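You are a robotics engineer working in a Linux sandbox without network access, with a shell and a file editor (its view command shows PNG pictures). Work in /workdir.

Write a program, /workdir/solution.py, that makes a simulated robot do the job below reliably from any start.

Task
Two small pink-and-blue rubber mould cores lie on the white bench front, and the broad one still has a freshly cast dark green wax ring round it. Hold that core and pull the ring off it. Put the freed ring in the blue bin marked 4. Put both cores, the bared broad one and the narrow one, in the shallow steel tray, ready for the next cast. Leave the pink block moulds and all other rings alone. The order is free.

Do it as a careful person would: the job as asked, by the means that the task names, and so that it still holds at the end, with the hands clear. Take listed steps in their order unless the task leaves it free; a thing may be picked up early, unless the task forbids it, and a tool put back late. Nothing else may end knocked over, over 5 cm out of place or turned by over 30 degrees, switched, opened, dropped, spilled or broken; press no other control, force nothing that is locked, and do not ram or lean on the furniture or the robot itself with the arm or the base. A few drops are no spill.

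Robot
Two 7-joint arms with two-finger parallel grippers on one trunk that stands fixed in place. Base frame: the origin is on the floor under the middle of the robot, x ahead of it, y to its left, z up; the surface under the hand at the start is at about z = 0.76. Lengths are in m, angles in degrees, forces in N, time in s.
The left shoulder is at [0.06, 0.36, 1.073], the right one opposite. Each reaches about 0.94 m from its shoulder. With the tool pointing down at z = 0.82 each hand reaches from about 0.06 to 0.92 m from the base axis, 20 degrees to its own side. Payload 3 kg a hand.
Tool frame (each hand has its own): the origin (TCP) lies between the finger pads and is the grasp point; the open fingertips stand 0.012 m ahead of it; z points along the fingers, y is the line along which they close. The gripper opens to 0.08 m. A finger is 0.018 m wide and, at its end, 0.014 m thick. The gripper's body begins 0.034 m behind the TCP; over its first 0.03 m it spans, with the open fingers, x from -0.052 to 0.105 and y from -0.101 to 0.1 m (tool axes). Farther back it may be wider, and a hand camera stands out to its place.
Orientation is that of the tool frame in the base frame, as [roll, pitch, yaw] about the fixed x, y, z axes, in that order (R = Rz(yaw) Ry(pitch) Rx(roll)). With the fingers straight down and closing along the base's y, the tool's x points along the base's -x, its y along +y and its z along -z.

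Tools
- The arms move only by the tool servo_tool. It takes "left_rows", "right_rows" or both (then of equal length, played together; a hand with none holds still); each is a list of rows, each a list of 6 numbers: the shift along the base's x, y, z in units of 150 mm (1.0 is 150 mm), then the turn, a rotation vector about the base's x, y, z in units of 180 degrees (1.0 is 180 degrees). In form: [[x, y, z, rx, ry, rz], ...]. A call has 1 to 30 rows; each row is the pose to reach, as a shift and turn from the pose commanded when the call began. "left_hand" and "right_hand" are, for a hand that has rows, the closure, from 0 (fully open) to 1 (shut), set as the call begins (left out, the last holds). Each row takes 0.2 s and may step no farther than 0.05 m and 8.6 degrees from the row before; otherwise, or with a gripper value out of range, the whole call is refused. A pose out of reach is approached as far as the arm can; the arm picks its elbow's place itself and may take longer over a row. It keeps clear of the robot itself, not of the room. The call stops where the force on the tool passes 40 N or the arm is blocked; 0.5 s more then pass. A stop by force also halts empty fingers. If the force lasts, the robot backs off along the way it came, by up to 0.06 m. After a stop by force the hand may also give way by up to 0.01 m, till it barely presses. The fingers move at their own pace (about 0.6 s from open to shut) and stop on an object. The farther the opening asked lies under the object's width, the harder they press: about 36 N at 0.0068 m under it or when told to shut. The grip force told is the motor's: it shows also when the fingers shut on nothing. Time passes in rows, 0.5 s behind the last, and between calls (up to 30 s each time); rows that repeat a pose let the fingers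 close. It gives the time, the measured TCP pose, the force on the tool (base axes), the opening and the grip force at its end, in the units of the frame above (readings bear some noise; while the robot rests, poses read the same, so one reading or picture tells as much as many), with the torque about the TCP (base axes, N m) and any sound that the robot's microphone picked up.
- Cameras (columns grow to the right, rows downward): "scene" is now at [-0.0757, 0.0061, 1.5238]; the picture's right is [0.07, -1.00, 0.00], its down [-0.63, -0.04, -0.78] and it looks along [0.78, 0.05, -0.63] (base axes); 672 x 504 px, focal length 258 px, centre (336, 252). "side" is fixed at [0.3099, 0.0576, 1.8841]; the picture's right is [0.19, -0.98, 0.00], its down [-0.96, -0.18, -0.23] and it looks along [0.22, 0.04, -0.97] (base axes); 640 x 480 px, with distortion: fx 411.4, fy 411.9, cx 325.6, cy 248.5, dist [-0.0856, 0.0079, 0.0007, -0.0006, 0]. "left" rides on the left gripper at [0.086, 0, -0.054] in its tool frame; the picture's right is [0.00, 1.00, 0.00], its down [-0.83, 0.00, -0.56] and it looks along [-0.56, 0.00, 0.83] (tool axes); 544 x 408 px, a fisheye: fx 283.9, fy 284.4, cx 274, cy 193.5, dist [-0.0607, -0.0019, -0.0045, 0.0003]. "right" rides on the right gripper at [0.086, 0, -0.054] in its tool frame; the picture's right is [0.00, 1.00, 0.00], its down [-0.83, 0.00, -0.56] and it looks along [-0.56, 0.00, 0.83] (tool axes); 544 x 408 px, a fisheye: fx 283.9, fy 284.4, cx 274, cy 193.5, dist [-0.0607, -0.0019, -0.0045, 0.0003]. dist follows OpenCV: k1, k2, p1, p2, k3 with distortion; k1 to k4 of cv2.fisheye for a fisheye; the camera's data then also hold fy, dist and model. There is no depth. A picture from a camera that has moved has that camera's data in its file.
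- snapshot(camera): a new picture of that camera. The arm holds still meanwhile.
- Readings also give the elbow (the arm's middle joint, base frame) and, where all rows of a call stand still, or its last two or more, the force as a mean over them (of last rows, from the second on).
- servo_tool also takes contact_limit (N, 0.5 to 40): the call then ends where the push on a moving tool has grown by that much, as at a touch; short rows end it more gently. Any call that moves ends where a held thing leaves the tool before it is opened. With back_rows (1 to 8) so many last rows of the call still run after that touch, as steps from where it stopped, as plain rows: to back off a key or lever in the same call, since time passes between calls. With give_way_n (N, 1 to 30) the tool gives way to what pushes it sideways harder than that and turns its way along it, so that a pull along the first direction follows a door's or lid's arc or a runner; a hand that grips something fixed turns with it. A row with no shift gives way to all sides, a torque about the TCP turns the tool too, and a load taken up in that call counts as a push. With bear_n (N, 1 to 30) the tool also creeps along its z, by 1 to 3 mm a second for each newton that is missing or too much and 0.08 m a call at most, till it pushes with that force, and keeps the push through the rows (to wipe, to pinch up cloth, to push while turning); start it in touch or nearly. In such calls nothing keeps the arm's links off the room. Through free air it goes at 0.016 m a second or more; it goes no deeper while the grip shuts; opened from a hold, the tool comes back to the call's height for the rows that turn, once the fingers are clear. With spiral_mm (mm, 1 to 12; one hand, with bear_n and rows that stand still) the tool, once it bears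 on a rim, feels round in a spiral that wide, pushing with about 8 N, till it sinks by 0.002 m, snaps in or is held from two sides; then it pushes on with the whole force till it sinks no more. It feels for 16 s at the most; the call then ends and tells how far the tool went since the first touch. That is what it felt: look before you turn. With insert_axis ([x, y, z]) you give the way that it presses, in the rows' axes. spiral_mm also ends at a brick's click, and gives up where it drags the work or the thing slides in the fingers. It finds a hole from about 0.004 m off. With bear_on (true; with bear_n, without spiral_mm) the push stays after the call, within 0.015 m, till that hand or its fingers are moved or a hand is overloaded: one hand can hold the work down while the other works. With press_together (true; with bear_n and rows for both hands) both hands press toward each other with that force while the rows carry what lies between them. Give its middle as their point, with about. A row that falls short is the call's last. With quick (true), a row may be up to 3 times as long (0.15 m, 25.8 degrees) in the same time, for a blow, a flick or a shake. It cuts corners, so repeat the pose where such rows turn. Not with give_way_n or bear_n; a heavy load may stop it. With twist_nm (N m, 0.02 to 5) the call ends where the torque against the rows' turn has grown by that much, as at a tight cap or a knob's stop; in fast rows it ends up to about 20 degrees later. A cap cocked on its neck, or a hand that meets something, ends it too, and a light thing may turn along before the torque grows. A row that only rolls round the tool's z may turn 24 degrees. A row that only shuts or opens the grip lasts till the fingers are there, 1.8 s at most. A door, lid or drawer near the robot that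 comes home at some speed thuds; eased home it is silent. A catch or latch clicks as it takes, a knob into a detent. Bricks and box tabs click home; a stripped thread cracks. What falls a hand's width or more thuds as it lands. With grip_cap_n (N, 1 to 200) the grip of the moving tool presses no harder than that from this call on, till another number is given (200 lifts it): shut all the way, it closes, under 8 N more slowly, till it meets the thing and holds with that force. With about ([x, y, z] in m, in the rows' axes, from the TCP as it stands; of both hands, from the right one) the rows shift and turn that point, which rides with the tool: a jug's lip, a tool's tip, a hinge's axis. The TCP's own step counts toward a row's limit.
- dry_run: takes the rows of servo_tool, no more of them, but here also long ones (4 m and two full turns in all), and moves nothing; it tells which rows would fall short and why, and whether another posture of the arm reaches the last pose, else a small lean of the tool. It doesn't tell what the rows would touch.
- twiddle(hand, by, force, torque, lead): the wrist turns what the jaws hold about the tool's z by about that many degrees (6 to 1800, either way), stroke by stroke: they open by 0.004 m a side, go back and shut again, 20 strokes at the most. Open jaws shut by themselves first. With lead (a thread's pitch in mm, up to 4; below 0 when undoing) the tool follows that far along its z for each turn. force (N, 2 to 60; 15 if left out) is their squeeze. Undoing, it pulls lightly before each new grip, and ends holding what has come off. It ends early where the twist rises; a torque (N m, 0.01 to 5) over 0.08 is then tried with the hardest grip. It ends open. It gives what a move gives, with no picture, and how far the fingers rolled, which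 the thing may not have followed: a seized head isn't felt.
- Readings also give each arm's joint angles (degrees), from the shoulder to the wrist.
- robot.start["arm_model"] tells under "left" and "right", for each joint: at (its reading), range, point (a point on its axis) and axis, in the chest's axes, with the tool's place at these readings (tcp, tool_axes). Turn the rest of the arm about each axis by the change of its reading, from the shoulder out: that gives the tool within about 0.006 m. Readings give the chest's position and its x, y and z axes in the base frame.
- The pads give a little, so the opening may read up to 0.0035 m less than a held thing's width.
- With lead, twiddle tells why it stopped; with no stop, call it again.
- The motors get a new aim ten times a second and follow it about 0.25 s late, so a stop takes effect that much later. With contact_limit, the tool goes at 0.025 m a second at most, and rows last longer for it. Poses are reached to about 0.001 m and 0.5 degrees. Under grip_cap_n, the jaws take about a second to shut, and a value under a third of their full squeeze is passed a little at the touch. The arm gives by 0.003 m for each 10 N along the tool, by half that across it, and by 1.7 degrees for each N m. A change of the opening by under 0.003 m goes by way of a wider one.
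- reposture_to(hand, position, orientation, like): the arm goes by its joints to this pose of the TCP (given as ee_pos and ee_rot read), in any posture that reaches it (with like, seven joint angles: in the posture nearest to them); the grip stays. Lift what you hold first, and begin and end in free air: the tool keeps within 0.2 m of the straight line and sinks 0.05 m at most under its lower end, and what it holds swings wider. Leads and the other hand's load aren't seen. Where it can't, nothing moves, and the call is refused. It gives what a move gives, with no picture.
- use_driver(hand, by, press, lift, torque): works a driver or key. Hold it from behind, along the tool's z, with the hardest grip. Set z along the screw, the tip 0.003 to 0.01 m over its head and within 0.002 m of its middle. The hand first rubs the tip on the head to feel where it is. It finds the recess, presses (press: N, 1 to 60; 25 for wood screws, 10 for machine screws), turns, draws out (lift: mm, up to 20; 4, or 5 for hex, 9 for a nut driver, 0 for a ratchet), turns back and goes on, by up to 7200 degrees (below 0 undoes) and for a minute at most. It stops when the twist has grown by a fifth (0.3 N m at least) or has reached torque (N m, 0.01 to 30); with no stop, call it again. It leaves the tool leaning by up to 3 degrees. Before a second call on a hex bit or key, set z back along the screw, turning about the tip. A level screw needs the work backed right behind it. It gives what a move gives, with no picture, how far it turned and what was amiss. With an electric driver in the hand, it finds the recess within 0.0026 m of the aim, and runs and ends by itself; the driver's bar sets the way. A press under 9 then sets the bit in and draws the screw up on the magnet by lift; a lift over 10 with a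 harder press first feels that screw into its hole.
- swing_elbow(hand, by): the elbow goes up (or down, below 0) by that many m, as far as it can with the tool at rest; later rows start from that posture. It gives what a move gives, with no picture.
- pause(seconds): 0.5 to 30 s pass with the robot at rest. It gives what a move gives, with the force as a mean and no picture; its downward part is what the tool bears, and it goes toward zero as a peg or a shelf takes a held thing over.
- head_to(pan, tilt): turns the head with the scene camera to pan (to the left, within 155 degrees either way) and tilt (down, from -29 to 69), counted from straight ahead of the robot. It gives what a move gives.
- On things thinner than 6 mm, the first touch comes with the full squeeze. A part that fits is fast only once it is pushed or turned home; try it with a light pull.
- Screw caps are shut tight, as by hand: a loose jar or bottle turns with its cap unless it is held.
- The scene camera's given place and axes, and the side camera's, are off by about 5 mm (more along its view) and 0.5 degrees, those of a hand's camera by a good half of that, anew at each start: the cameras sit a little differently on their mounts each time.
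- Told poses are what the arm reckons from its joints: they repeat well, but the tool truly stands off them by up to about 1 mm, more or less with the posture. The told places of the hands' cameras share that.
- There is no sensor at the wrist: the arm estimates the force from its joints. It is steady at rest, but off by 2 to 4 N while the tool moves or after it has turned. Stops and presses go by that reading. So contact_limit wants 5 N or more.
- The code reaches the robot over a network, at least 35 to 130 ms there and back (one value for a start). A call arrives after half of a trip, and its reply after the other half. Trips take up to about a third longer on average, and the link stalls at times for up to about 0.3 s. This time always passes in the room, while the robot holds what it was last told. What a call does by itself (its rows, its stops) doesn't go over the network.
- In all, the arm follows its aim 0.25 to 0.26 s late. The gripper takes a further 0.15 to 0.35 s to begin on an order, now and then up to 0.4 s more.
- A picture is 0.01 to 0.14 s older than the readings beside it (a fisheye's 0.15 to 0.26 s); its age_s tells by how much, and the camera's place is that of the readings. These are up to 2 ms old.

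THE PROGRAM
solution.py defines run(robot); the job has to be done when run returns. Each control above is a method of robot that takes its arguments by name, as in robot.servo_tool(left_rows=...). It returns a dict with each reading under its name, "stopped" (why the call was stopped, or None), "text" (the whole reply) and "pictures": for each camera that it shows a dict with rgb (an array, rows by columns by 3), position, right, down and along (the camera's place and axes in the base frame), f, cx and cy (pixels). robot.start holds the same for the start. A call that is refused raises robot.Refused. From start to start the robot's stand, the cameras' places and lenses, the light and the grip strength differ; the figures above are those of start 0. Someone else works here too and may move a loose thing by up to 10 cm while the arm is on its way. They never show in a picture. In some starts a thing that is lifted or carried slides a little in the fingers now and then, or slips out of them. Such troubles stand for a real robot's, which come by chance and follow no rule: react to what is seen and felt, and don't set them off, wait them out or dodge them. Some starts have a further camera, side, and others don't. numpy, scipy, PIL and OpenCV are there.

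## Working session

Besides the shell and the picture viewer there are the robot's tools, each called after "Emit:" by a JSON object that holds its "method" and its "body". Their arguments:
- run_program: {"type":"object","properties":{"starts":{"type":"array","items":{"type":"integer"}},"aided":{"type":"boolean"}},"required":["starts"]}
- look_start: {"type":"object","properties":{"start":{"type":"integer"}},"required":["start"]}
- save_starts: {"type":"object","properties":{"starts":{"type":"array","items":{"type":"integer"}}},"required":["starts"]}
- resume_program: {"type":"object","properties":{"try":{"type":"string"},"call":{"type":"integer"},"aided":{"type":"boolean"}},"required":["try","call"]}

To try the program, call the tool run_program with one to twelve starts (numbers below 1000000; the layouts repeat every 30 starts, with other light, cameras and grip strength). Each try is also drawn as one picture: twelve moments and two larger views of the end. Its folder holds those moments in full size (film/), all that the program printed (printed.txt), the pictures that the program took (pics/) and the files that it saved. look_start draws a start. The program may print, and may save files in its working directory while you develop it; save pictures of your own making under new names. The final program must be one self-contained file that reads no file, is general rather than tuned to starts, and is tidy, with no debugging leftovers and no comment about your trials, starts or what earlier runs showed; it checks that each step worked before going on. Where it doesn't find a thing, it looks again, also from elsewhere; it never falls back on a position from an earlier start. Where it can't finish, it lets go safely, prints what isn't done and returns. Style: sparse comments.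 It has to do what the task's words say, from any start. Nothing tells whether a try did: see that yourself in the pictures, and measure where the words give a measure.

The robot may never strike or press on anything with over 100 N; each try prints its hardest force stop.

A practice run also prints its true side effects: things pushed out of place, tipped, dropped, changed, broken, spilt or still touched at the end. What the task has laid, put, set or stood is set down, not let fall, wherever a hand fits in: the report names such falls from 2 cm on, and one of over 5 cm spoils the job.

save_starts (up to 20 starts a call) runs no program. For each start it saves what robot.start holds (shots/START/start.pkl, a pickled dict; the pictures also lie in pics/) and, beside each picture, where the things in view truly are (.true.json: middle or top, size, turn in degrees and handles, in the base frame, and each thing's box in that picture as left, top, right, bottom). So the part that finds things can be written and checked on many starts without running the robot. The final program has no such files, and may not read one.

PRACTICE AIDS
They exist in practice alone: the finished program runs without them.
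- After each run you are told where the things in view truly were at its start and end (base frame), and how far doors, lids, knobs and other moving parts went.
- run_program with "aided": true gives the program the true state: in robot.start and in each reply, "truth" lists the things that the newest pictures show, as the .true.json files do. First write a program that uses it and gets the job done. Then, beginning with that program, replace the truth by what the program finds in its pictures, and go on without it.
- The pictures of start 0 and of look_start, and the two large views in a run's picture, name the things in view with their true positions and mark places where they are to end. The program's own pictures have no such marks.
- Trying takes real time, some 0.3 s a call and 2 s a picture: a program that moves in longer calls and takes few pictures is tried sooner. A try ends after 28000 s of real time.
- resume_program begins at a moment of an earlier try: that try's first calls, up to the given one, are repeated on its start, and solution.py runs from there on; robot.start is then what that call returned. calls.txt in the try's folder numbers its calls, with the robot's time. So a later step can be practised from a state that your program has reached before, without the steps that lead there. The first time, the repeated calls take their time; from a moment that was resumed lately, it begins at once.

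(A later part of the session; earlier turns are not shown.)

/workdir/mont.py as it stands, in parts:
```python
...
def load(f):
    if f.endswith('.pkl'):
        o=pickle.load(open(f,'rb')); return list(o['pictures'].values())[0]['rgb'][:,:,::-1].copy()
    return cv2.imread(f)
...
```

```bash
cd /workdir && sed -n '28,230p' runs/013_start26/log.txt | cut -c1-230
```

```text
STEP narrow fetch narrow
  #27 servo r 11 t 40.0 [0.43, -0.0499, 0.8854] [-180, 0, 180] F [-1.8, 0.9, 1.2] w 0.0799 0.0799 q [16, 8, 23, 141, -6, 32, 44] 
  #29 snap right
glance cast m=0.92 [0.4504 0.0093 0.7653] ypr=[ 22. -16.   0.] bot=0.7557
glance narrow m=0.95 [ 0.5102 -0.0745  0.7675] ypr=[ 9.  1. -0.] bot=0.7618
  #30 servo r 4 t 43.6 [0.5313, -0.0362, 0.8493] [180, 0, 180] F [-2.5, 0.3, 0.3] w 0.0799 0.0799 q [16, 25, 18, 122, -12, 34, 43] 
  #32 snap right
  #33 servo r 3 t 46.1 [0.5315, -0.1151, 0.8508] [-180, 0, 180] F [-1.8, 1.1, 0.1] w 0.0799 0.0799 q [10, 19, 17, 131, -11, 31, 35] 
  #35 snap right
inspect 2 [ 0.5082 -0.0752  0.7649] narrow m=0.99 [ 0.512  -0.0745  0.7647] ypr=[11. -4.  2.] bot=0.7582
grasps [(0.0, 'right'), (1.1, 'left'), (1.3, 'right'), (1.3, 'right')] 0.0109
  #37 servo r 3 t 50.8 [0.5077, -0.0755, 0.8482] [180, 0, -169] F [-0.9, 0.2, -1.2] w 0.0799 0.033 q [12, 20, 20, 131, -12, 30, 30] 
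  #39 snap right
again narrow m=0.91 [ 0.5112 -0.0743  0.7659] ypr=[10. -5.  2.] bot=0.7593
  #40 servo r 5 t 53.6 [0.5066, -0.0747, 0.7941] [-180, 0, -169] F [-2.1, 0.6, 0.0] w 0.0799 0.033 q [15, 27, 16, 130, -17, 25, 34] 
  #42 snap right
again narrow m=0.99 [ 0.5122 -0.0747  0.7658] ypr=[11. -4.  2.] bot=0.7593
  #43 servo r 10 t 57.5 [0.5086, -0.0758, 0.7735] [-180, 0, -169] F [0.2, 1.0, -0.7] w 0.0799 0.033 q [16, 30, 14, 129, -19, 23, 35] 
  #44 servo r 1 t 58.7 [0.5086, -0.0758, 0.7734] [-180, 0, -169] F [1.0, 1.2, -0.9] w 0.0799 0.0139 q [16, 30, 14, 129, -19, 23, 35] 
  #45 servo r 5 t 60.3 [0.5083, -0.0753, 0.8037] [-180, 0, -169] F [-0.3, 1.8, -1.3] w 0.0799 0.0139 q [15, 26, 16, 130, -16, 26, 33] 
      T narrow mould core [0.512, -0.075, 0.797] -79.0 0 [0.791, 0.803]
  #47 snap right
held right narrow m=0.97 [ 0.5132 -0.0749  0.7962] ypr=[11. -2. -0.] bot=0.7903 | in hand narrow m=0.97 [-0.0049 -0.0005  0.0073] ypr=[180.   2. 180.] bot=0.0015 [0.97]
STEP narrow tray_core right
  #48 servo r 12 t 64.6 [0.4485, 0.2221, 0.8998] [180, 0, -180] F [0.4, 0.8, 0.6] w 0.0799 0.0139 q [39, 39, 22, 90, -17, 54, 65] 
      T narrow mould core [0.452, 0.222, 0.893] -89.0 0 [0.887, 0.899]
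  #50 snap right
tray [ 0.4375  0.2197 -0.1654] 0.8131
  #52 servo r 4 t 68.7 [0.4271, 0.1958, 0.8231] [180, 0, 180] F [0.5, 1.8, 0.5] w 0.0799 0.0139 q [39, 41, 19, 99, -19, 43, 68] 
      T narrow mould core [0.431, 0.196, 0.816] -90.0 0 [0.811, 0.822]
  #54 snap right
held right narrow m=0.87 [0.4336 0.1949 0.8153] ypr=[-0. -1. -1.] bot=0.8094 | in hand narrow m=0.87 [-0.0065 -0.0009  0.0079] ypr=[180.   1. 179.] bot=0.0021 [0.87]
  #55 servo r 9 t 72.5 [0.4278, 0.1957, 0.7837] [180, 0, 180] F [0.5, -0.5, -0.1] w 0.0799 0.0139 q [40, 46, 18, 98, -20, 39, 69] 
      T narrow mould core [0.432, 0.196, 0.777] -90.0 0 [0.771, 0.783]
  #56 servo r 8 t 74.6 [0.4278, 0.1963, 0.7761] [180, 0, 180] F [-0.2, -0.1, -0.6] w 0.0799 0.0139 q [39, 47, 19, 97, -22, 39, 70] 
      T narrow mould core [0.432, 0.196, 0.769] -90.0 0 [0.763, 0.775]
  #57 servo r 1 t 76.1 [0.4278, 0.1963, 0.7761] [180, 0, 180] F [-0.7, -0.5, -0.5] w 0.0799 0.023 q [39, 47, 19, 98, -22, 39, 70] 
  #58 servo r 4 t 77.5 [0.4276, 0.1961, 0.8158] [180, 0, 180] F [0.6, 0.2, -0.5] w 0.0799 0.023 q [38, 42, 20, 99, -20, 42, 69] 
  #59 servo r 4 t 79.4 [0.4476, 0.2197, 0.8998] [-180, 0, 180] F [0.6, -0.3, 0.0] w 0.0799 0.0798 q [39, 39, 22, 91, -17, 54, 66] 
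  #61 snap right
tray [ 0.4378  0.222  -0.2766] 0.8109
in tray
PRINT Setback: a core does not show in the tray.
STEP cast fetch cast
  #62 servo r 8 t 84.0 [0.4304, -0.0505, 0.8859] [180, 0, -180] F [0.2, 1.2, -0.1] w 0.0799 0.0798 q [17, 8, 22, 141, -6, 32, 44] 
  #64 snap right
glance cast m=0.91 [0.4504 0.0088 0.7656] ypr=[ 22. -16.  -0.] bot=0.7561
  #65 servo r 4 t 87.3 [0.4712, 0.0477, 0.8494] [-180, 0, -180] F [0.1, -0.9, 0.3] w 0.0799 0.0798 q [25, 26, 19, 121, -14, 36, 54] 
  #67 snap right
  #68 servo r 3 t 89.7 [0.472, -0.0327, 0.8504] [180, 0, 180] F [-1.8, -0.6, 1.1] w 0.0799 0.0798 q [18, 19, 19, 132, -12, 30, 47] 
  #70 snap right
inspect 2 [0.4465 0.0076 0.7674] cast m=0.96 [0.4483 0.008  0.768 ] ypr=[ 22. -18.  -1.] bot=0.7580
grasps [(0.0, 'right'), (1.3, 'right'), (5.1, 'left'), (5.4, 'left')] 0.0135
  #72 servo r 4 t 94.5 [0.439, 0.0039, 0.8484] [-180, 0, -158] F [-1.2, 1.4, -1.5] w 0.0799 0.0333 q [17, 20, 26, 132, -17, 31, 34] 
  #74 snap right
again cast m=0.94 [0.4481 0.0077 0.7691] ypr=[ 22. -18.  -2.] bot=0.7591
  #75 servo r 5 t 97.4 [0.4392, 0.0047, 0.7946] [180, 0, -158] F [-0.1, -0.3, -0.3] w 0.0799 0.0333 q [20, 28, 21, 130, -22, 26, 38] 
  #77 snap right
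again cast m=0.95 [0.4478 0.0077 0.7689] ypr=[ 22. -18.  -1.] bot=0.7590
  #78 servo r 10 t 101.3 [0.4391, 0.0041, 0.7725] [180, 0, -158] F [-0.1, 1.8, -0.2] w 0.0799 0.0333 q [22, 31, 19, 129, -24, 23, 39] 
  #79 servo r 1 t 102.5 [0.439, 0.0041, 0.7725] [180, 0, -158] F [-0.2, 0.5, -0.6] w 0.0799 0.0174 q [22, 31, 19, 129, -24, 23, 39] 
  #80 servo r 5 t 104.0 [0.4388, 0.0041, 0.803] [180, 0, -158] F [0.0, 0.3, -0.4] w 0.0799 0.0174 q [20, 26, 22, 131, -22, 26, 37] 
      T broad mould core [0.448, 0.008, 0.8] 7.0 75 [0.789, 0.811]
      T freshly cast wax ring [0.453, 0.024, 0.802] 7.0 75 [0.787, 0.816]
  #82 snap right
held right cast m=0.82 [0.4496 0.008  0.7986] ypr=[ 21. -14.  -1.] bot=0.7895 | in hand cast m=0.82 [-0.0115 -0.0004  0.0042] ypr=[-179.   15.  179.] bot=-0.0095 [0.82]
STEP cast pull_ring right
  #83 servo r 5 t 106.9 [0.4389, 0.0042, 0.9098] [180, 0, -158] F [0.1, -0.8, -1.3] w 0.0799 0.0174 q [14, 12, 29, 132, -9, 39, 28] 
      T broad mould core [0.448, 0.008, 0.907] 7.0 75 [0.896, 0.918]
      T freshly cast wax ring [0.452, 0.023, 0.909] 7.0 75 [0.895, 0.923]
  #84 servo r 9 t 109.3 [0.4586, -0.0316, 0.9106] [122, -6, -170] F [0.3, 2.2, -2.2] w 0.0799 0.0174 q [-20, 18, 47, 136, 72, 46, -42] 
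      T broad mould core [0.468, -0.027, 0.908] 85.0 89 [0.897, 0.919]
      T freshly cast wax ring [0.478, -0.02, 0.919] 85.0 89 [0.891, 0.947]
  #85 servo l 15 t 113.0 [0.4851, 0.1347, 1.0007] [178, 67, 86] F [0.1, 1.0, -1.0] w 0.0305 0.0174 q [99, -59, -88, 150, 18, 25, -102] 
  #86 servo l 5 t 114.6 [0.4815, 0.0512, 0.9649] [178, 67, 85] F [0.0, -2.1, -1.7] w 0.0305 0.0174 q [118, -62, -95, 147, 20, 11, -103] 
  #88 snap right
  #90 snap left
held right cast m=0.87 [ 0.4687 -0.0279  0.9074] ypr=[-3. -2. 55.] bot=0.8944 | in hand cast m=0.87 [-0.011  -0.0006  0.0026] ypr=[-180.   16.  178.] bot=-0.0113 [0.87]
  #91 servo l 3 t 118.4 [0.4803, 0.0189, 0.9514] [175, 68, 82] F [-1.2, 0.5, -3.2] w 0.0305 0.0174 q [124, -67, -98, 144, 19, 6, -105] 
  #93 snap right
  #95 snap left
held right cast m=0.90 [ 0.4684 -0.0284  0.9074] ypr=[-3. -2. 54.] bot=0.8944 | in hand cast m=0.90 [-0.0105 -0.0008  0.0024] ypr=[-180.   15.  177.] bot=-0.0114 [0.9]
  #96 servo l 4 t 122.6 [0.4786, -0.0044, 0.9422] [175, 69, 82] F [0.0, 1.0, -1.6] w 0.0305 0.0174 q [129, -69, -99, 143, 18, 3, -106] 
  #98 snap right
  #100 snap left
held right cast m=0.92 [ 0.4686 -0.0283  0.9075] ypr=[-2. -2. 55.] bot=0.8945 | in hand cast m=0.92 [-0.0107 -0.0007  0.0023] ypr=[180.  15. 178.] bot=-0.0114 [0.92]
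  #101 servo l 2 t 126.2 [0.4785, -0.0043, 0.9422] [175, 68, 83] F [-1.5, 1.4, 0.0] w 0.0305 0.0174 q [129, -69, -99, 143, 19, 2, -105] 
  #102 servo l 1 t 127.4 [0.4783, -0.0043, 0.9423] [175, 68, 83] F [-1.5, 1.1, -0.9] w 0.0045 0.0174 q [129, -69, -99, 143, 19, 2, -105] 
  #103 servo l 9 t 129.8 [0.5018, -0.0052, 0.9426] [175, 68, 83] F [-0.2, -0.4, -2.1] w 0.0045 0.0174 q [131, -68, -100, 139, 18, 5, -105]  pop
      T freshly cast wax ring [0.502, -0.021, 0.919] 86.0 88 [0.891, 0.948]
  #104 servo l 4 t 131.2 [0.5033, 0.0312, 0.9579] [175, 68, 83] F [1.3, -2.2, -0.3] w 0.0045 0.0174 q [123, -66, -98, 142, 18, 9, -104] 
      T freshly cast wax ring [0.504, 0.016, 0.935] 86.0 88 [0.906, 0.963]
  #106 snap left
held left ring m=0.85 [0.5037 0.0039 0.9245] ypr=[-2. -1. 51.] bot=0.9113 | in hand ring m=0.85 [0.0205 0.0005 0.0385] ypr=[ 89.  -0. -61.] bot=0.0028 [0.85]
  #107 servo r 3 t 133.6 [0.4586, -0.0916, 0.9098] [122, -6, -170] F [0.4, 1.1, -1.6] w 0.0045 0.0174 q [-26, 14, 44, 140, 69, 53, -45] 
      T broad mould core [0.467, -0.087, 0.907] 86.0 89 [0.896, 0.919]
  #108 repos l 0 t 138.2 [0.5034, 0.0618, 0.9597] [-180, 0, 180] F [1.6, 0.8, 1.3] w 0.0043 0.0174 q [16, 6, 18, 129, -3, 45, 36] 
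      T freshly cast wax ring [0.49, 0.062, 0.939] 179.0 90 [0.91, 0.968]
STEP ring bin_ring left
  #109 servo l 6 t 140.0 [0.661, 0.021, 0.9762] [180, 30, 170] F [-0.5, 1.4, 0.5] w 0.0043 0.0174 q [18, 22, 11, 113, -38, 21, 51] 
      T freshly cast wax ring [0.66, 0.021, 0.954] 170.0 91 [0.927, 0.981]
  #111 snap left
bin again [ 0.8289 -0.0085  0.8604] -9.7936 0.4556
held left ring m=0.87 [0.6678 0.0192 0.9363] ypr=[80.  1. 83.] bot=0.9230 | in hand ring m=0.87 [ 0.0141 -0.0007  0.0385] ypr=[ 90.  -2. -67.] bot=0.0008 [0.87]
   bin place 35 12 7.0 [-0.08   -0.024   0.0566] [-0.012   0.0083  0.0509] [0.     0.0388 0.    ]
   bin place 35 28 7.5 [-0.075  -0.024   0.0609] [-0.0142  0.0168  0.0482] [0.     0.0292 0.    ]
   bin place 45 12 6.1 [-0.08   -0.024   0.0543] [-0.0207  0.0067  0.0483] [0.     0.0388 0.    ]
  #113 servo l 4 t 144.4 [0.6778, -0.0071, 0.9654] [-167, 43, -173] F [0.7, 2.1, 0.0] w 0.0043 0.0174 q [39, 28, -13, 108, -70, 7, 98] 
      T freshly cast wax ring [0.681, -0.011, 0.944] 179.0 100 [0.915, 0.973]
  #114 servo l 16 t 148.2 [0.7464, -0.0173, 0.9559] [-167, 44, -173] F [-0.1, -1.9, 0.9] w 0.0043 0.0174 q [30, 38, -6, 94, -58, 9, 84] 
      T freshly cast wax ring [0.75, -0.021, 0.935] 179.0 100 [0.905, 0.964]
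  #115 servo l 10 t 150.8 [0.7469, -0.0187, 0.9216] [-167, 44, -173] F [-0.6, 1.1, -0.1] w 0.0043 0.0174 q [33, 42, -10, 92, -61, 6, 89] 
      T freshly cast wax ring [0.753, -0.022, 0.901] -180.0 100 [0.871, 0.93]
  #116 servo l 9 t 153.2 [0.7468, -0.0182, 0.9142] [-167, 44, -173] F [0.3, 2.6, -0.2] w 0.0043 0.0174 q [34, 42, -11, 92, -62, 5, 91] 
      T freshly cast wax ring [0.753, -0.022, 0.893] -180.0 99 [0.864, 0.923]
  #117 servo l 1 t 154.7 [0.7468, -0.0182, 0.9142] [-167, 44, -173] F [0.7, 2.7, 0.4] w 0.0133 0.0174 q [34, 42, -11, 92, -62, 5, 91] 
      T freshly cast wax ring [0.753, -0.025, 0.891] 134.0 92 [0.863, 0.92]
  #118 servo l 14 t 158.1 [0.7532, 0.02, 0.9135] [-167, 44, -173] F [-1.2, -0.1, -2.1] w 0.0133 0.0174 q [32, 41, -13, 95, -64, 1, 91] 
      T freshly cast wax ring [0.744, -0.012, 0.888] 124.0 92 [0.861, 0.916]
  #119 servo l 10 t 160.7 [0.6779, -0.007, 0.976] [-167, 44, -173] F [1.0, -1.9, -1.9] w 0.0133 0.0174 q [40, 26, -14, 108, -68, 7, 96] 
  #120 servo l 5 t 162.8 [0.7765, 0.0416, 1.0612] [180, 20, 170] F [0.5, -3.2, -1.6] w 0.0798 0.0174 q [8, 36, 23, 77, -24, 52, 26] 
  #122 snap left
new wax 58 920 784 [-0.074 -0.027  0.008]
  #123 servo l 6 t 165.9 [0.6128, 0.0298, 1.0318] [-180, 0, -180] F [0.3, -2.9, -2.4] w 0.0798 0.0174 q [7, 20, 27, 99, -10, 63, 38] 
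STEP broad tray_core right
  #124 servo l 16 t 169.7 [0.3297, 0.4789, 1.1] [-180, 0, 180] F [0.1, -3.7, -0.7] w 0.0798 0.0174 q [-17, -49, -6, 156, -4, 73, -20] 
  #125 servo r 9 t 172.1 [0.447, 0.2215, 0.9] [180, 0, 180] F [0.4, 1.6, 0.2] w 0.0798 0.0174 q [47, 37, 11, 91, -8, 52, 61] 
      T broad mould core [0.456, 0.221, 0.897] -14.0 75 [0.887, 0.908]
  #127 snap right
tray [ 0.4395  0.2195 -0.1307] 0.814
  #129 servo r 4 t 175.8 [0.4399, 0.2442, 0.8228] [-180, 0, 180] F [-0.4, 0.1, -0.1] w 0.0798 0.0174 q [50, 48, 10, 85, -10, 48, 63] 
      T broad mould core [0.449, 0.244, 0.82] -16.0 75 [0.809, 0.831]
  #131 snap right
held right broad m=0.99 [0.4501 0.2433 0.8194] ypr=[ -1. -15.  -2.] bot=0.8100 | in hand broad m=0.99 [-0.0101 -0.0008  0.0036] ypr=[-179.   15.  179.] bot=-0.0052 [0.99]
  #132 servo r 9 t 179.6 [0.44, 0.2432, 0.7829] [-180, 0, 180] F [0.1, -1.7, -0.8] w 0.0798 0.0174 q [50, 52, 9, 84, -10, 45, 64] 
      T broad mould core [0.45, 0.243, 0.78] -16.0 75 [0.77, 0.791]
  #133 servo r 7 t 181.6 [0.4393, 0.2435, 0.7765] [-180, 0, 180] F [-0.1, 0.2, -1.0] w 0.0798 0.0174 q [50, 52, 9, 84, -10, 44, 64] 
      T broad mould core [0.449, 0.243, 0.774] -16.0 75 [0.763, 0.784]
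  #134 servo r 1 t 182.8 [0.4393, 0.2435, 0.7766] [-180, 0, 180] F [0.0, 0.2, -0.7] w 0.0798 0.0263 q [50, 52, 9, 84, -10, 44, 64] 
      T broad mould core [0.45, 0.243, 0.769] 179.0 90 [0.763, 0.775]
  #135 servo r 4 t 184.1 [0.4397, 0.2431, 0.816] [-180, 0, 180] F [-0.1, 0.8, 0.0] w 0.0798 0.0263 q [50, 48, 10, 86, -10, 47, 63] 
  #136 servo r 4 t 185.5 [0.4493, 0.2195, 0.901] [180, 0, 180] F [0.6, 1.0, -0.1] w 0.0798 0.0798 q [47, 37, 11, 91, -8, 53, 61] 
  #138 snap right
tray [ 0.4375  0.2178 -0.1073] 0.8097
in tray narrow m=0.96 [0.4312 0.1962 0.7689] ypr=[-0. -1. 90.] bot=0.7617 broad m=0.97 [0.451  0.243  0.7684] ypr=[-1. -0.  2.] bot=0.7628
STEP narrow fetch narrow
  #139 servo r 3 t 189.7 [0.4142, 0.1959, 0.8852] [180, 0, 180] F [-1.0, 0.7, 1.3] w 0.0798 0.0798 q [48, 32, 11, 102, -8, 46, 63] 
  #141 snap right
glance narrow m=0.91 [0.4334 0.1962 0.7658] ypr=[-1. -0. 90.] bot=0.7588
  #142 servo r 3 t 192.6 [0.4548, 0.2363, 0.8498] [-180, 0, -180] F [-1.3, 0.9, -1.0] w 0.0798 0.0798 q [49, 45, 10, 85, -9, 51, 61] 
  #144 snap right
  #145 servo r 4 t 195.2 [0.4553, 0.1557, 0.8497] [180, 0, 180] F [1.8, 1.2, 0.3] w 0.0798 0.0798 q [43, 34, 10, 104, -8, 42, 58] 
  #147 snap right
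inspect 2 [0.4275 0.1958 0.7698] narrow m=0.98 [0.4313 0.1957 0.7688] ypr=[-0. -4. 88.] bot=0.7609
grasps [(0.0, 'right'), (1.0, 'left'), (1.3, 'right'), (1.3, 'right')] 0.0121
  #149 servo r 3 t 199.6 [0.4271, 0.1961, 0.8511] [180, 0, 180] F [0.3, 0.6, 0.2] w 0.0798 0.033 q [48, 37, 10, 100, -9, 44, 62] 
  #151 snap right
again narrow m=0.84 [0.4298 0.196  0.7703] ypr=[-0. -5. 89.] bot=0.7624
  #152 servo r 5 t 202.6 [0.4256, 0.1957, 0.7974] [-180, 0, 180] F [1.4, 0.5, 0.0] w 0.0798 0.033 q [48, 43, 9, 99, -10, 39, 62] 
  #154 snap right
again narrow m=0.93 [0.4303 0.1954 0.7701] ypr=[-2. -5. 88.] bot=0.7621
  #155 servo r 10 t 206.5 [0.426, 0.1961, 0.7761] [180, 0, 180] F [-1.0, 0.4, 0.7] w 0.0798 0.033 q [48, 45, 9, 98, -10, 38, 63] 
  #156 servo r 1 t 207.7 [0.4259, 0.196, 0.776] [180, 0, 180] F [-1.0, 1.4, 0.8] w 0.0798 0.0139 q [48, 45, 9, 98, -10, 38, 63] 
  #157 servo r 5 t 209.3 [0.4263, 0.196, 0.8064] [180, 0, 180] F [-0.3, 1.9, 0.4] w 0.0798 0.0139 q [48, 42, 9, 99, -9, 40, 62] 
      T narrow mould core [0.432, 0.196, 0.799] -90.0 0 [0.794, 0.805]
  #159 snap right
held right narrow m=0.94 [0.4319 0.1954 0.799 ] ypr=[-3.  3. 86.] bot=0.7914 | in hand narrow m=0.94 [-0.0057 -0.0007  0.0072] ypr=[-177.   -2.  -94.] bot=-0.0006 [0.94]
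STEP narrow tray_core right
  #160 servo r 4 t 212.0 [0.447, 0.2178, 0.8996] [-180, 0, 180] F [-0.3, 2.0, -1.4] w 0.0798 0.0139 q [48, 37, 10, 91, -8, 52, 61] 
      T narrow mould core [0.453, 0.218, 0.893] -90.0 0 [0.887, 0.899]
  #162 snap right
tray [ 0.4378  0.2199 -0.1246] 0.8111
  #164 servo r 4 t 215.7 [0.4287, 0.1956, 0.8232] [-180, 0, 180] F [0.0, -0.1, -0.5] w 0.0798 0.0139 q [48, 40, 9, 99, -9, 42, 62] 
      T narrow mould core [0.434, 0.195, 0.816] -90.0 0 [0.81, 0.822]
  #166 snap right
held right narrow m=0.85 [0.4167 0.1953 0.8381] ypr=[  1. -15.  91.] bot=0.8285 | in hand narrow m=0.85 [ 0.012  -0.0004 -0.0148] ypr=[179.  15. -89.] bot=-0.0231 [0.73, 0.85]
  #167 servo r 10 t 219.6 [0.4273, 0.1962, 0.7817] [-180, 0, 180] F [0.4, -0.2, 2.2] w 0.0798 0.0139 q [49, 44, 8, 98, -10, 38, 63] 
      T narrow mould core [0.433, 0.196, 0.775] -90.0 0 [0.769, 0.781]
  #168 servo r 6 t 221.4 [0.4272, 0.196, 0.7763] [-180, 0, 180] F [-1.6, 1.9, -2.1] w 0.0798 0.0139 q [49, 45, 8, 98, -10, 38, 63] 
      T narrow mould core [0.433, 0.196, 0.769] -90.0 0 [0.764, 0.775]
  #169 servo r 1 t 222.6 [0.4272, 0.196, 0.7763] [-180, 0, 180] F [-1.3, 1.5, -2.2] w 0.0798 0.023 q [49, 45, 8, 98, -10, 38, 63] 
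  #170 servo r 4 t 224.0 [0.4276, 0.1958, 0.8163] [-180, 0, 180] F [0.2, 1.6, 0.0] w 0.0798 0.023 q [48, 41, 9, 99, -9, 41, 62] 
  #171 servo r 4 t 225.9 [0.4477, 0.2196, 0.9] [180, 0, -180] F [-0.1, 1.7, -0.9] w 0.0798 0.0799 q [48, 37, 10, 91, -8, 52, 60] 
  #173 snap right
tray [ 0.4396  0.2199 -0.1142] 0.8151
in tray narrow m=0.97 [0.4326 0.1961 0.7689] ypr=[ 0. -1. 90.] bot=0.7618 broad m=0.96 [0.4508 0.2431 0.7682] ypr=[-1.  1.  1.] bot=0.7626
  #174 servo r 21 t 233.2 [0.33, -0.4799, 1.0997] [180, 0, 180] F [-0.3, 2.0, -0.9] w 0.0798 0.0799 q [6, -54, -25, 155, -20, 77, -4] 
PRINT Done.
```

```bash
cd /workdir && ls runs/013_start26 | head -80; ls runs/013_start26/film
```

```text
calls.txt
film
film.png
log.txt
p004.pkl
p007.pkl
p011.pkl
p014.pkl
p017.pkl
p020.pkl
p023.pkl
p026.pkl
p029.pkl
p032.pkl
p035.pkl
p039.pkl
p042.pkl
p047.pkl
p050.pkl
p054.pkl
p061.pkl
p064.pkl
p067.pkl
p070.pkl
p074.pkl
p077.pkl
p082.pkl
p088.pkl
p090.pkl
p093.pkl
p095.pkl
p098.pkl
p100.pkl
p106.pkl
p111.pkl
p122.pkl
p127.pkl
p131.pkl
p138.pkl
p141.pkl
p144.pkl
p147.pkl
p151.pkl
p154.pkl
p159.pkl
p162.pkl
p166.pkl
p173.pkl
pics
printed.txt
solution.py
00_0s.png
01_19s.png
02_37s.png
03_55s.png
04_72s.png
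05_90s.png
06_107s.png
07_126s.png
08_151s.png
09_180s.png
10_210s.png
11_233s.png
```

```bash
cd /workdir && cat tv.py; cat mont.py; ls runs/013_start26/pics | head -100 | tr '\n' ' '; cat > pm.py <<'E'
import sys,pickle,numpy as np,cv2
from PIL import Image
out,cols=sys.argv[1],int(sys.argv[2])
ims=[]
for a in sys.argv[3:]:
    d,n=a.split(':')
    for k in n.split(','):
        o=pickle.load(open(f'/workdir/runs/{d}/p{int(k):03d}.pkl','rb'))
        im=np.ascontiguousarray(list(o['pictures'].values())[0]['rgb']).astype(np.uint8).copy()
        cv2.putText(im,f'{d}:{k}',(5,15),0,0.5,(255,255,0),1)
        ims.append(im)
while len(ims)%cols: ims.append(np.zeros_like(ims[0]))
Image.fromarray(np.vstack([np.hstack(ims[i:i+cols]) for i in range(0,len(ims),cols)])).save(out)
E
python3 pm.py v/a.png 2 013_start26:61,111,122,166
```

```text
import re,numpy as np,geo,pickle
import solution as S
S.note=lambda *a:None
CA=np.array([[0,1,0],[-0.8268,0,-0.5625],[-0.5625,0,0.8268]])
def arr(s): return np.array([float(x) for x in s.replace(',',' ').split()])
def view(d,n):
    L=open(d+'/log.txt').read()
    o=pickle.load(open(d+'/p%03d.pkl'%n,'rb')); (h,p),=o['pictures'].items()
    m=arr(re.search(r'mount %s \[(.*?)\]'%h,L)[1]); v=S.View(p)
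    return S.View(p,v.axes.T@CA@m)
import sys,pickle,numpy as np,cv2
def load(f):
    if f.endswith('.pkl'):
        o=pickle.load(open(f,'rb')); return list(o['pictures'].values())[0]['rgb'][:,:,::-1].copy()
    return cv2.imread(f)
def mont(ims,cols,out):
    h=max(i.shape[0] for i in ims);w=max(i.shape[1] for i in ims)
    M=np.zeros((h*((len(ims)+cols-1)//cols),w*cols,3),np.uint8)
    for k,i in enumerate(ims): M[h*(k//cols):h*(k//cols)+i.shape[0],w*(k%cols):w*(k%cols)+i.shape[1]]=i
    cv2.imwrite(out,M)
if __name__=='__main__':
    mont([load(f) for f in sys.argv[3:]],int(sys.argv[2]),sys.argv[1])
000_left.json 000_left.png 000_right.json 000_right.png 000_scene.json 000_scene.png 000_side.json 000_side.png 005_left.json 005_left.png 008_left.json 008_left.png 013_right.json 013_right.png 017_right.json 017_right.png 021_right.json 021_right.png 024_right.json 024_right.png 028_right.json 028_right.png 032_right.json 032_right.png 035_right.json 035_right.png 039_right.json 039_right.png 042_right.json 042_right.png 047_right.json 047_right.png 051_right.json 051_right.png 057_right.json 057_right.png 061_right.json 061_right.png 065_right.json 065_right.png 074_right.json 074_right.png 078_right.json 078_right.png 081_right.json 081_right.png 085_right.json 085_right.png 090_right.json 090_right.png 093_right.json 093_right.png 099_right.json 099_right.png 107_right.json 107_right.png 109_left.json 109_left.png 113_right.json 113_right.png 115_left.json 115_left.png 118_right.json 118_right.png 120_left.json 120_left.png 127_left.json 127_left.png 134_left.json 134_left.png 147_left.json 147_left.png 153_right.json 153_right.png 157_right.json 157_right.png 165_right.json 165_right.png 169_right.json 169_right.png 172_right.json 172_right.png 175_right.json 175_right.png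 180_right.json 180_right.png 183_right.json 183_right.png 189_right.json 189_right.png 192_right.json 192_right.png 196_right.json 196_right.png 204_right.json 204_right.png 
```

View /workdir/v/a.png

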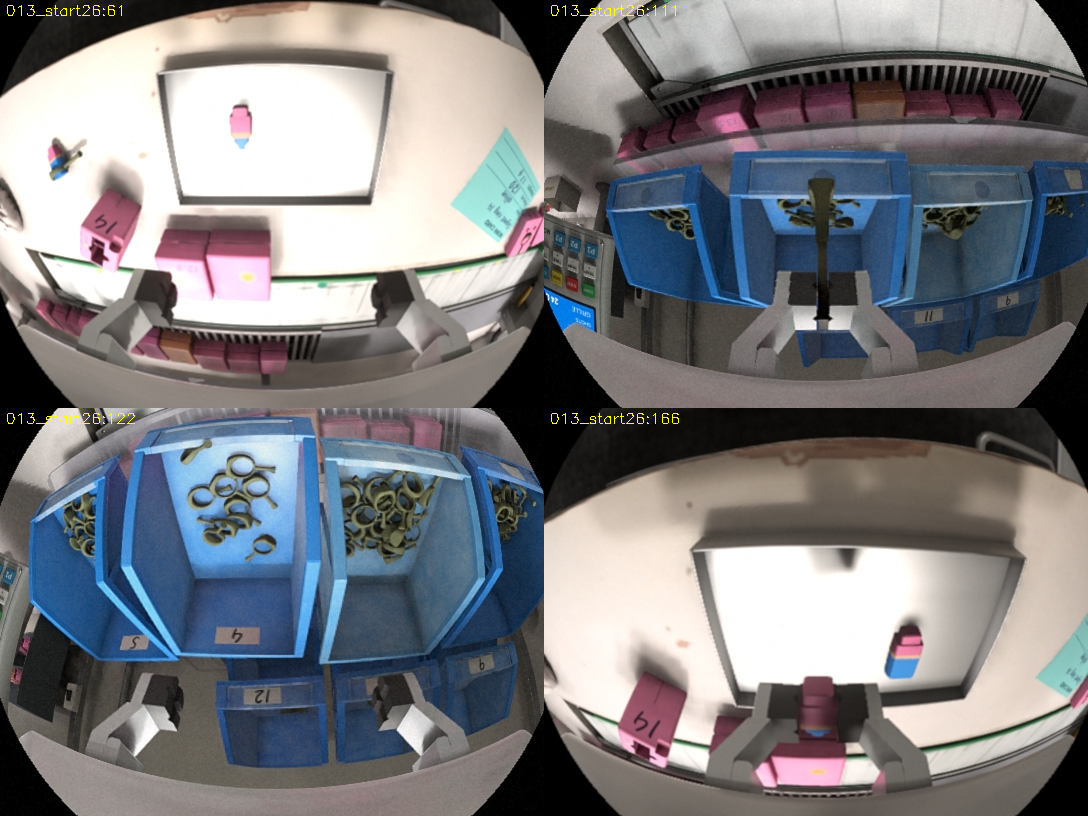

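```bash
cd /workdir && cat src/a_base.py src/b_colour.py src/c_things.py
```

```text
"""Pull a wax ring off its mould core, put the ring in bin 4 and both cores in the steel tray."""
import itertools
from dataclasses import dataclass, replace
from functools import cached_property, partial

import cv2
import numpy as np
from scipy import ndimage, optimize
from scipy.spatial.transform import Rotation

X, Y, Z = np.eye(3)
MM = 0.001
BENCH_Z = 0.76
SIDE = {"left": 1, "right": -1}
OTHER = {"left": "right", "right": "left"}


class Trouble(Exception):
    """A step did not work; it uses up that many of a thing's tries."""
    weight = 1


class NotFound(Trouble):
    weight = 3


def attempt(action, *arguments, **options):
    try:
        action(*arguments, **options)
    except Trouble as trouble:
        print(f"Setback: {trouble}.")


# ---------------------------------------------------------------- geometry

def unit(v):
    v = np.asarray(v, float)
    return v / max(np.linalg.norm(v), 1e-12)


def turn(axis, degrees):
    return Rotation.from_rotvec(unit(axis) * np.radians(degrees)).as_matrix()


def frame(z, y):
    z = unit(z)
    y = unit(y - z * (y @ z))
    return np.column_stack([np.cross(y, z), y, z])


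def heading(v):
    return float(np.degrees(np.arctan2(v[1], v[0])))


def wrap(degrees, period=360):
    return (degrees + period / 2) % period - period / 2


def at_height(p, z):
    return np.array([p[0], p[1], z])


def apart(p, q):
    return float(np.hypot(p[0] - q[0], p[1] - q[1]))


def polish(cost, start, steps, calls=400):
    start, steps = np.asarray(start, float), np.asarray(steps, float)
    simplex = np.vstack([np.zeros(len(start)), np.eye(len(start))])
    found = optimize.minimize(lambda v: cost(start + v * steps), simplex[0], method="Nelder-Mead",
                              options=dict(initial_simplex=simplex, xatol=0.03, fatol=1e9, maxfev=calls))
    return start + found.x * steps, float(found.fun)


DOWN = frame(-Z, Y)
CAMERA_AT = np.array([0.086, 0.0, -0.054])


# ---------------------------------------------------------------- pictures

class View:
    """A picture with its camera model; mount is the camera's offset in the base frame."""

    def __init__(self, picture, mount=0.0):
        self.rgb = np.asarray(picture["rgb"], np.float32)
        self.origin = np.asarray(picture["position"], float) + mount
        self.axes = np.array([picture["right"], picture["down"], picture["along"]], float)
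        self.focal = np.array([picture["f"], picture.get("fy", picture["f"])])
        self.centre = np.array([picture["cx"], picture["cy"]])
        self.lens = picture["dist"] if picture.get("model") == "fisheye" else None
        self.smooth = cv2.GaussianBlur(self.rgb, (0, 0), 0.8)
        self.gradients = {}

    @cached_property
    def balanced(self):
        """The picture with the colour cast of its grey parts taken out."""
        pixels = self.smooth[::3, ::3].reshape(-1, 3)
        top, low = pixels.max(1), pixels.min(1)
        grey = pixels[(top < 245) & (low > 30) & (top - low < 0.25 * top)]
        if len(grey) < 50:
            return self.smooth
        return self.smooth / np.median(grey / grey.mean(1, keepdims=True), 0)

    @cached_property
    def colours(self):
        """How pink, blue and wax green each pixel is, from 0 to 1."""
        r, g, b = np.moveaxis(self.balanced, 2, 0)
        pink = ramp(excess(r, g), 0.09, 0.19) * ramp(excess(b, g), -0.02, 0.04)
        blue = ramp(excess(b, r), 0.12, 0.30) * ramp(excess(b, g), 0.02, 0.08)
        wax = ramp(excess(g, b), 0.05, 0.13) * ramp(excess(g, r), -0.05, -0.01) * ramp(excess(g, r), 0.2, 0.12)
        return np.dstack([pink, blue, wax]).astype(np.float32)

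    def slopes(self, blur):
        if blur not in self.gradients:
            tone = cv2.GaussianBlur(np.log(self.rgb.mean(2) + 20), (0, 0), blur)
            self.gradients[blur] = np.dstack(np.gradient(tone)[::-1]) * np.float32(blur)
        return self.gradients[blur]

    def stretch(self, angle):
        k, s = self.lens, angle * angle
        return 1 + s * (k[0] + s * (k[1] + s * (k[2] + s * k[3])))

    def project(self, points):
        q = (np.asarray(points) - self.origin) @ self.axes.T
        if self.lens is None:
            return self.centre + self.focal * q[..., :2] / np.maximum(q[..., 2:], 1e-3)
        radius = np.hypot(q[..., 0], q[..., 1]) + 1e-12
        angle = np.minimum(np.arctan2(radius, q[..., 2]), 1.5)
        return self.centre + self.focal * q[..., :2] * (angle * self.stretch(angle) / radius)[..., None]

    def rays(self, pixels):
        q = (np.asarray(pixels, float) - self.centre) / self.focal
        radius = np.linalg.norm(q, axis=-1, keepdims=True) + 1e-12
        angle = np.arctan(radius)
        for _ in range(0 if self.lens is None else 12):
            angle = np.minimum(radius / self.stretch(angle), 1.5)
        return np.concatenate([q / radius * np.sin(angle), np.cos(angle)], -1) @ self.axes

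    def on_plane(self, pixels, level, normal=Z):
        rays = self.rays(pixels)
        slope = rays @ normal
        reach = (level - self.origin @ normal) / np.where(np.abs(slope) < 1e-6, 1e-6, slope)
        return self.origin + rays * np.where(reach > 0, reach, 50.0)[..., None]

    def sample(self, image, points, outside=0.0):
        pixels = self.project(points).astype(np.float32)
        flat = pixels.reshape(-1, 2)
        padded = np.pad(flat, ((0, -len(flat) % 512), (0, 0))).reshape(-1, 512, 2)
        values = cv2.remap(image, padded, None, cv2.INTER_LINEAR, borderValue=(outside,) * 4)
        values = values.reshape((-1,) + image.shape[2:])[:len(flat)]
        return values.reshape(pixels.shape[:-1] + image.shape[2:])

    def scale(self, point):
        """Metres per pixel at a point."""
        return float(np.linalg.norm(point - self.origin) / self.focal[0])


def crossing(lines):
    """The point nearest to lines given as (origin, direction), and its largest distance from them."""
    across = [np.eye(3) - np.outer(d, d) for _, d in lines]
    point = np.linalg.lstsq(sum(across), sum(a @ o for a, (o, _) in zip(across, lines)), rcond=None)[0]
    return point, max(np.linalg.norm(a @ (point - o)) for a, (o, _) in zip(across, lines))


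def blobs(mask, least):
    """The pixels (column, row) of each connected patch of a mask."""
    labels, _ = ndimage.label(mask, np.ones((3, 3)))
    for number, box in enumerate(ndimage.find_objects(labels), 1):
        rows, columns = np.nonzero(labels[box] == number)
        if len(rows) >= least:
            yield np.column_stack([columns + box[1].start, rows + box[0].start])


def ramp(value, low, high):
    return np.clip((value - low) / (high - low), 0, 1)


def excess(a, b):
    return (a - b) / (a + b + 12)


def camera_mount(pictures):
    """How far a hand camera sits off its told place (tool axes), from the edges of the open finger pads."""
    nominal = dict(position=CAMERA_AT, right=Y, down=[-0.8268, 0, -0.5625], along=[-0.5625, 0, 0.8268])
    views = [View({**picture, **nominal}) for picture in pictures]
    dark, light = [], []
    for side, t in itertools.product((-1, 1), np.linspace(0, 1, 8)):
        for edge, out in (([10.7, side * 48.4, 5.9 - 12 * t], side * 0.6 * Y),
                          ([10.7, side * (40 + 7 * t), 7.9], 0.8 * Z)):
            dark.append((edge - out) * MM)
            light.append((edge + out) * MM)

    def contrast(offsets):
        offsets = np.atleast_2d(offsets)[:, None]
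        total = 0
        for view in views:
            grey = np.sqrt(view.smooth.mean(2))
            pad = view.sample(grey, dark - offsets)
            total += np.sqrt(np.maximum(view.sample(grey, light - offsets) - pad, 0)).mean(1) - 0.3 * pad.std(1)
        return total

    grid = np.array(list(itertools.product(np.arange(-9, 9.1, 0.9) * MM, repeat=3)))
    return polish(lambda offset: -contrast(offset)[0], grid[np.argmax(contrast(grid))], [0.5 * MM] * 3)[0]


# ---------------------------------------------------------------- the cores and the ring
# A core's x runs from its pink end to its blue end, and y along the ring's sprue.

PINK, BLUE, WAX, PLAIN = (255, 0, 0), (0, 255, 0), (0, 0, 255), (0, 0, 0)
RING_SEAT = 10 * MM * X


def section(x, wide, thick, bevel):
    return [(x, i * y, k * z) for i in (-1, 1) for k in (-1, 1)
            for y, z in ((wide, thick - bevel), (wide - bevel, thick))]


def piece(colour, *sections):
    return colour, np.array([point for s in sections for point in section(*s)]) * MM


def ring_pieces():
    def cut(angle):
        signet = (1 - np.cos(angle)) / 2
        half, outer = 1.7 + 2.6 * signet ** 3, 11 + 2.3 * min(1, 1.5 * signet ** 6)
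        return [(x, r * np.cos(angle), r * np.sin(angle)) for x in (-half, half) for r in (9.5, outer)]

    angles = np.linspace(0, 2 * np.pi, 13)
    band = [cut(a) + cut(b) for a, b in zip(angles, angles[1:])]
    sprue = [[(x, y, z) for y in ends for _, x, z in section(0, r, r, 0.55 * r)]
             for ends, r in (((11, 24), 1.0), ((24, 36.5), 1.0), ((36.5, 40), 1.8))]
    return [(WAX, np.array(points) * MM) for points in band + sprue]


SHAPES = {
    "ring": ring_pieces(),
    "broad": [piece(PINK, (-16, 5.3, 5.3, 0.5), (-11.2, 5.3, 5.3, 0.5)),
              piece(PINK, (-11.2, 7, 4.9, 1), (-4.1, 8.4, 5.4, 1)),
              piece(PLAIN, (-4.1, 8.4, 5.4, 1), (-1.2, 8.4, 5.4, 1)),
              piece(BLUE, (-1.2, 8.4, 5.4, 1.5), (4, 8.6, 5.2, 2)),
              piece(BLUE, (4, 8.6, 5.2, 2), (14, 8.6, 5.2, 2), (16, 7.6, 4.2, 2))],
    "narrow": [piece(PINK, (-16, 4.8, 4.9, 0.5), (-10.4, 4.8, 4.9, 0.5)),
               piece(PINK, (-10.4, 7, 5.6, 1), (1.3, 7, 5.6, 1)),
               piece(PLAIN, (1.3, 7, 5.6, 1), (5.8, 7, 5.6, 1)),
               piece(BLUE, (5.8, 5.2, 4.4, 1.5), (9, 4.8, 4.4, 1.5), (16, 1.2, 1.2, 0.5))],
}
SHAPES["cast"] = SHAPES["broad"] + [(colour, points + RING_SEAT) for colour, points in SHAPES["ring"]]
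ON_END = [turn(Y, 90), turn(Y, -90)]
RESTS = {
    "ring": [turn(Y, 90), turn(X, -12), turn(X, 90)],
    "broad": [np.eye(3), turn(X, 90)] + ON_END,
    "narrow": [np.eye(3), turn(X, 90), turn(Y, -90)],
    "cast": [turn(Y, -16) @ turn(X, roll) for roll in (0, 180, 90)] + ON_END,
}
MIDDLE = {"ring": 4 * MM * Y, "cast": 2 * MM * (X + Y), "broad": MM * X, "narrow": -3 * MM * X}
CORES = ("cast", "broad", "narrow")
NAMES = {"ring": "wax ring", "broad": "broad core", "narrow": "narrow core", "cast": "core with the ring"}

# How far a first guess may be off: three shifts in mm, three turns in degrees.
LYING = np.array([20, 20, 0.5, 2, 2, 40])
LYING_ANYWHERE = np.array([20, 20, 10, 8, 8, 40])
PINCHED = np.array([2.5, 1, 2.5, 5, 6, 2])


@dataclass(eq=False)
class Thing:
    kind: str
    position: np.ndarray
    axes: np.ndarray
    match: float = 0.0

    def pieces(self):
        return [(colour, self.position + points @ self.axes.T) for colour, points in SHAPES[self.kind]]

    def points(self):
        return np.vstack([points for _, points in self.pieces()])

    def bottom(self):
        return float(self.points()[:, 2].min())

    def at(self, local):
        return self.position + self.axes @ local

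    def out_of(self, position, axes):
        """From a frame's coordinates into those that the frame is given in."""
        return replace(self, position=position + axes @ self.position, axes=axes @ self.axes)

    def into(self, position, axes):
        return self.out_of(-axes.T @ position, axes.T)


def bulky(view, scale):
    """Where a view shows pink or blue far too large for a core: moulds and bins."""
    mask = np.zeros(view.colours.shape, np.uint8)
    for channel in (0, 1):
        solid = ndimage.binary_opening(view.colours[..., channel] > 0.3, np.ones((3, 3)))
        for pixels in blobs(solid, 800 * (MM / scale) ** 2):
            mask[pixels[:, 1], pixels[:, 0], channel] = 1
    return cv2.dilate(mask, np.ones((5, 5), np.uint8)).astype(np.float32)


class Patch:
    """The colours of a view round a point, to be compared with drawings of a thing among other, known pieces."""

    def __init__(self, view, point, reach=48 * MM, among=()):
        self.view, self.among = view, list(among)
        scale = view.scale(point)
        self.zoom = min(1.0, scale / (0.75 * MM))
        self.size = int(2 * reach / scale * self.zoom) + 2
        self.corner = view.project(point) - reach / scale
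        warp = np.column_stack([np.eye(2), -self.corner]) * self.zoom
        self.weight = cv2.warpAffine(1 - bulky(view, scale), warp, (self.size,) * 2)
        self.seen = cv2.warpAffine(view.colours, warp, (self.size,) * 2) * self.weight

    def draw(self, thing):
        pieces = thing.pieces() + self.among
        points = np.vstack([p for _, p in pieces])
        ends = np.cumsum([0] + [len(p) for _, p in pieces])
        pixels = (((self.view.project(points) - self.corner) * self.zoom * 3 + 1) * 16).astype(np.int32)
        depths = np.add.reduceat(np.linalg.norm(points - self.view.origin, axis=1), ends[:-1]) / np.diff(ends)
        sheet = np.zeros((3 * self.size, 3 * self.size, 3), np.uint8)
        for i in np.argsort(-depths):
            cv2.fillConvexPoly(sheet, cv2.convexHull(pixels[ends[i]:ends[i + 1]]), pieces[i][0], cv2.LINE_8, 4)
        return cv2.blur(sheet, (3, 3))[1::3, 1::3] * self.weight / 255

    def misfit(self, thing, blur):
        return cv2.GaussianBlur(self.draw(thing) - self.seen, (0, 0), blur)[::2, ::2].ravel()

    def overlap(self, thing):
        """What the drawing and the picture have in common on and near the thing, and what they could have."""
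        drawn, seen = (cv2.GaussianBlur(image, (0, 0), 1.2) for image in (self.draw(thing), self.seen))
        near = cv2.dilate((drawn.max(2) > 0.1).astype(np.uint8), np.ones((11, 11), np.uint8)) > 0
        return np.array([2 * (drawn * seen).sum(), (drawn ** 2).sum() + (seen[near] ** 2).sum() + 1])


def fit(guess, patches, leeway, about=None, blurs=(3, 3, 2, 1.5, 1, 1)):
    """The pose near a guess that agrees best with the pictures; about is the frame in which the leeway counts."""
    pivot, basis = about or (guess.position, np.eye(3))
    local = guess.into(pivot, basis)

    def posed(x):
        return local.out_of(pivot + basis @ x[:3] * MM, basis @ Rotation.from_rotvec(np.radians(x[3:])).as_matrix())

    def misfit(x, blur):
        return np.concatenate([patch.misfit(posed(x), blur) for patch in patches] + [x / leeway / blur])

    x = np.zeros(6)
    for blur in blurs:
        steps = np.diag([0.5, 0.5, 0.5, 2, 2, 2]) * blur
        here = misfit(x, blur)
        slopes = np.array([(misfit(x + step, blur) - misfit(x - step, blur)) / 2 for step in steps])
        change = -steps @ np.linalg.solve(slopes @ slopes.T + 0.01 * np.eye(6), slopes @ here)
        x = min((x + share * change for share in (0, 0.5, 1, 2)), key=lambda v: (misfit(v, blur) ** 2).sum())
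    common, possible = sum(patch.overlap(posed(x)) for patch in patches)
    return replace(posed(x), match=float(common / possible))


def best_of(things, patches, blur=1.2):
    return sorted(things, key=lambda thing: sum((patch.misfit(thing, blur) ** 2).sum() for patch in patches))


def identify(views, point, kinds, leeway, among=()):
    """Which of the kinds lies at a point, and how."""
    patches = [Patch(view, point, among=among) for view in views]

    def guesses(kind):
        rounds = ([turn(Z, yaw) @ rest for yaw in range(0, 360, 15)] for rest in RESTS[kind])
        return best_of([best_of([Thing(kind, point - axes @ MIDDLE[kind], axes) for axes in turns], patches, 2.5)[0]
                        for turns in rounds], patches, 2.5)

    point = fit(guesses(kinds[0])[0], patches, leeway, blurs=(3, 2)).at(MIDDLE[kinds[0]])
    fits = [fit(guess, patches, leeway, blurs=(3, 2, 1)) for kind in kinds for guess in guesses(kind)[:2]]
    return fit(best_of(fits, patches)[0], patches, leeway / 2, blurs=(1, 1))


def things_at(views, point, kinds, leeway):
    """What lies at a point: one thing or, where one doesn't account for the colours, two that touch."""
    first = identify(views, point, kinds, leeway)
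    if first.match > 0.85 and apart(first.at(MIDDLE[first.kind]), point) < 7 * MM:
        return [first]
    around = [identify(views, point + turn(Z, angle) @ X * 14 * MM, kinds, leeway) for angle in range(0, 360, 60)]
    best, *rest = best_of([first] + around, [Patch(view, point, 60 * MM) for view in views])
    beside = [other.position for other in rest if apart(other.position, best.position) > 12 * MM and other.match > 0.75]
    things = [best] + [identify(views, place, kinds, leeway, best.pieces()) for place in beside[:1]]
    return [thing for thing in things if thing.match > 0.75]


def sightings(view, kind, level=BENCH_Z):
    """Points just over a level where a view shows a small patch in the colours of that kind."""
    scale = (view.origin[2] - level) / view.focal[0] * 1.15
    small = view.colours * (1 - bulky(view, scale)) > 0.4
    mask = small[..., 2] if kind == "ring" else small[..., :2].any(2)
    gap = np.ones((int(5 * MM / scale) + 2,) * 2, np.uint8)
    for pixels in blobs(cv2.dilate(mask.astype(np.uint8), gap), 1):
        pink, blue, _ = (view.colours[pixels[:, 1], pixels[:, 0]] > 0.3).sum(0)
        fitting = blue < 0.2 * len(pixels) if kind == "ring" else min(pink, blue) >= 2
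        pixels = pixels[mask[pixels[:, 1], pixels[:, 0]]]
        point = view.on_plane(pixels.mean(0), level + 6 * MM)
        area = len(pixels) * (view.scale(point) / MM) ** 2
        if fitting and 35 < area < 1100 and view.scale(point) < 1.5 * MM:
            yield point


def mould_points(views, around):
    """Points that fill the pink moulds near a place: the columns that show pink from the bench upward."""
    steps = np.arange(-0.15, 0.15, 5 * MM)
    grid = np.stack(np.meshgrid(around[0] + steps, around[1] + steps, BENCH_Z + np.arange(6, 61, 6) * MM), -1)
    shown = []
    for view in views:
        pink = cv2.erode(bulky(view, view.scale(around))[..., 0], np.ones((3, 3), np.uint8))
        solid = ndimage.binary_fill_holes(cv2.morphologyEx(pink, cv2.MORPH_CLOSE, np.ones((9, 9), np.uint8)))
        shown.append(view.sample(solid.astype(np.float32) * 2 - 1, grid))
    filled = (np.min(shown, 0) > -0.5) & (np.max(shown, 0) > 0.5)
    return grid[np.logical_and.accumulate(filled, 2)]
```

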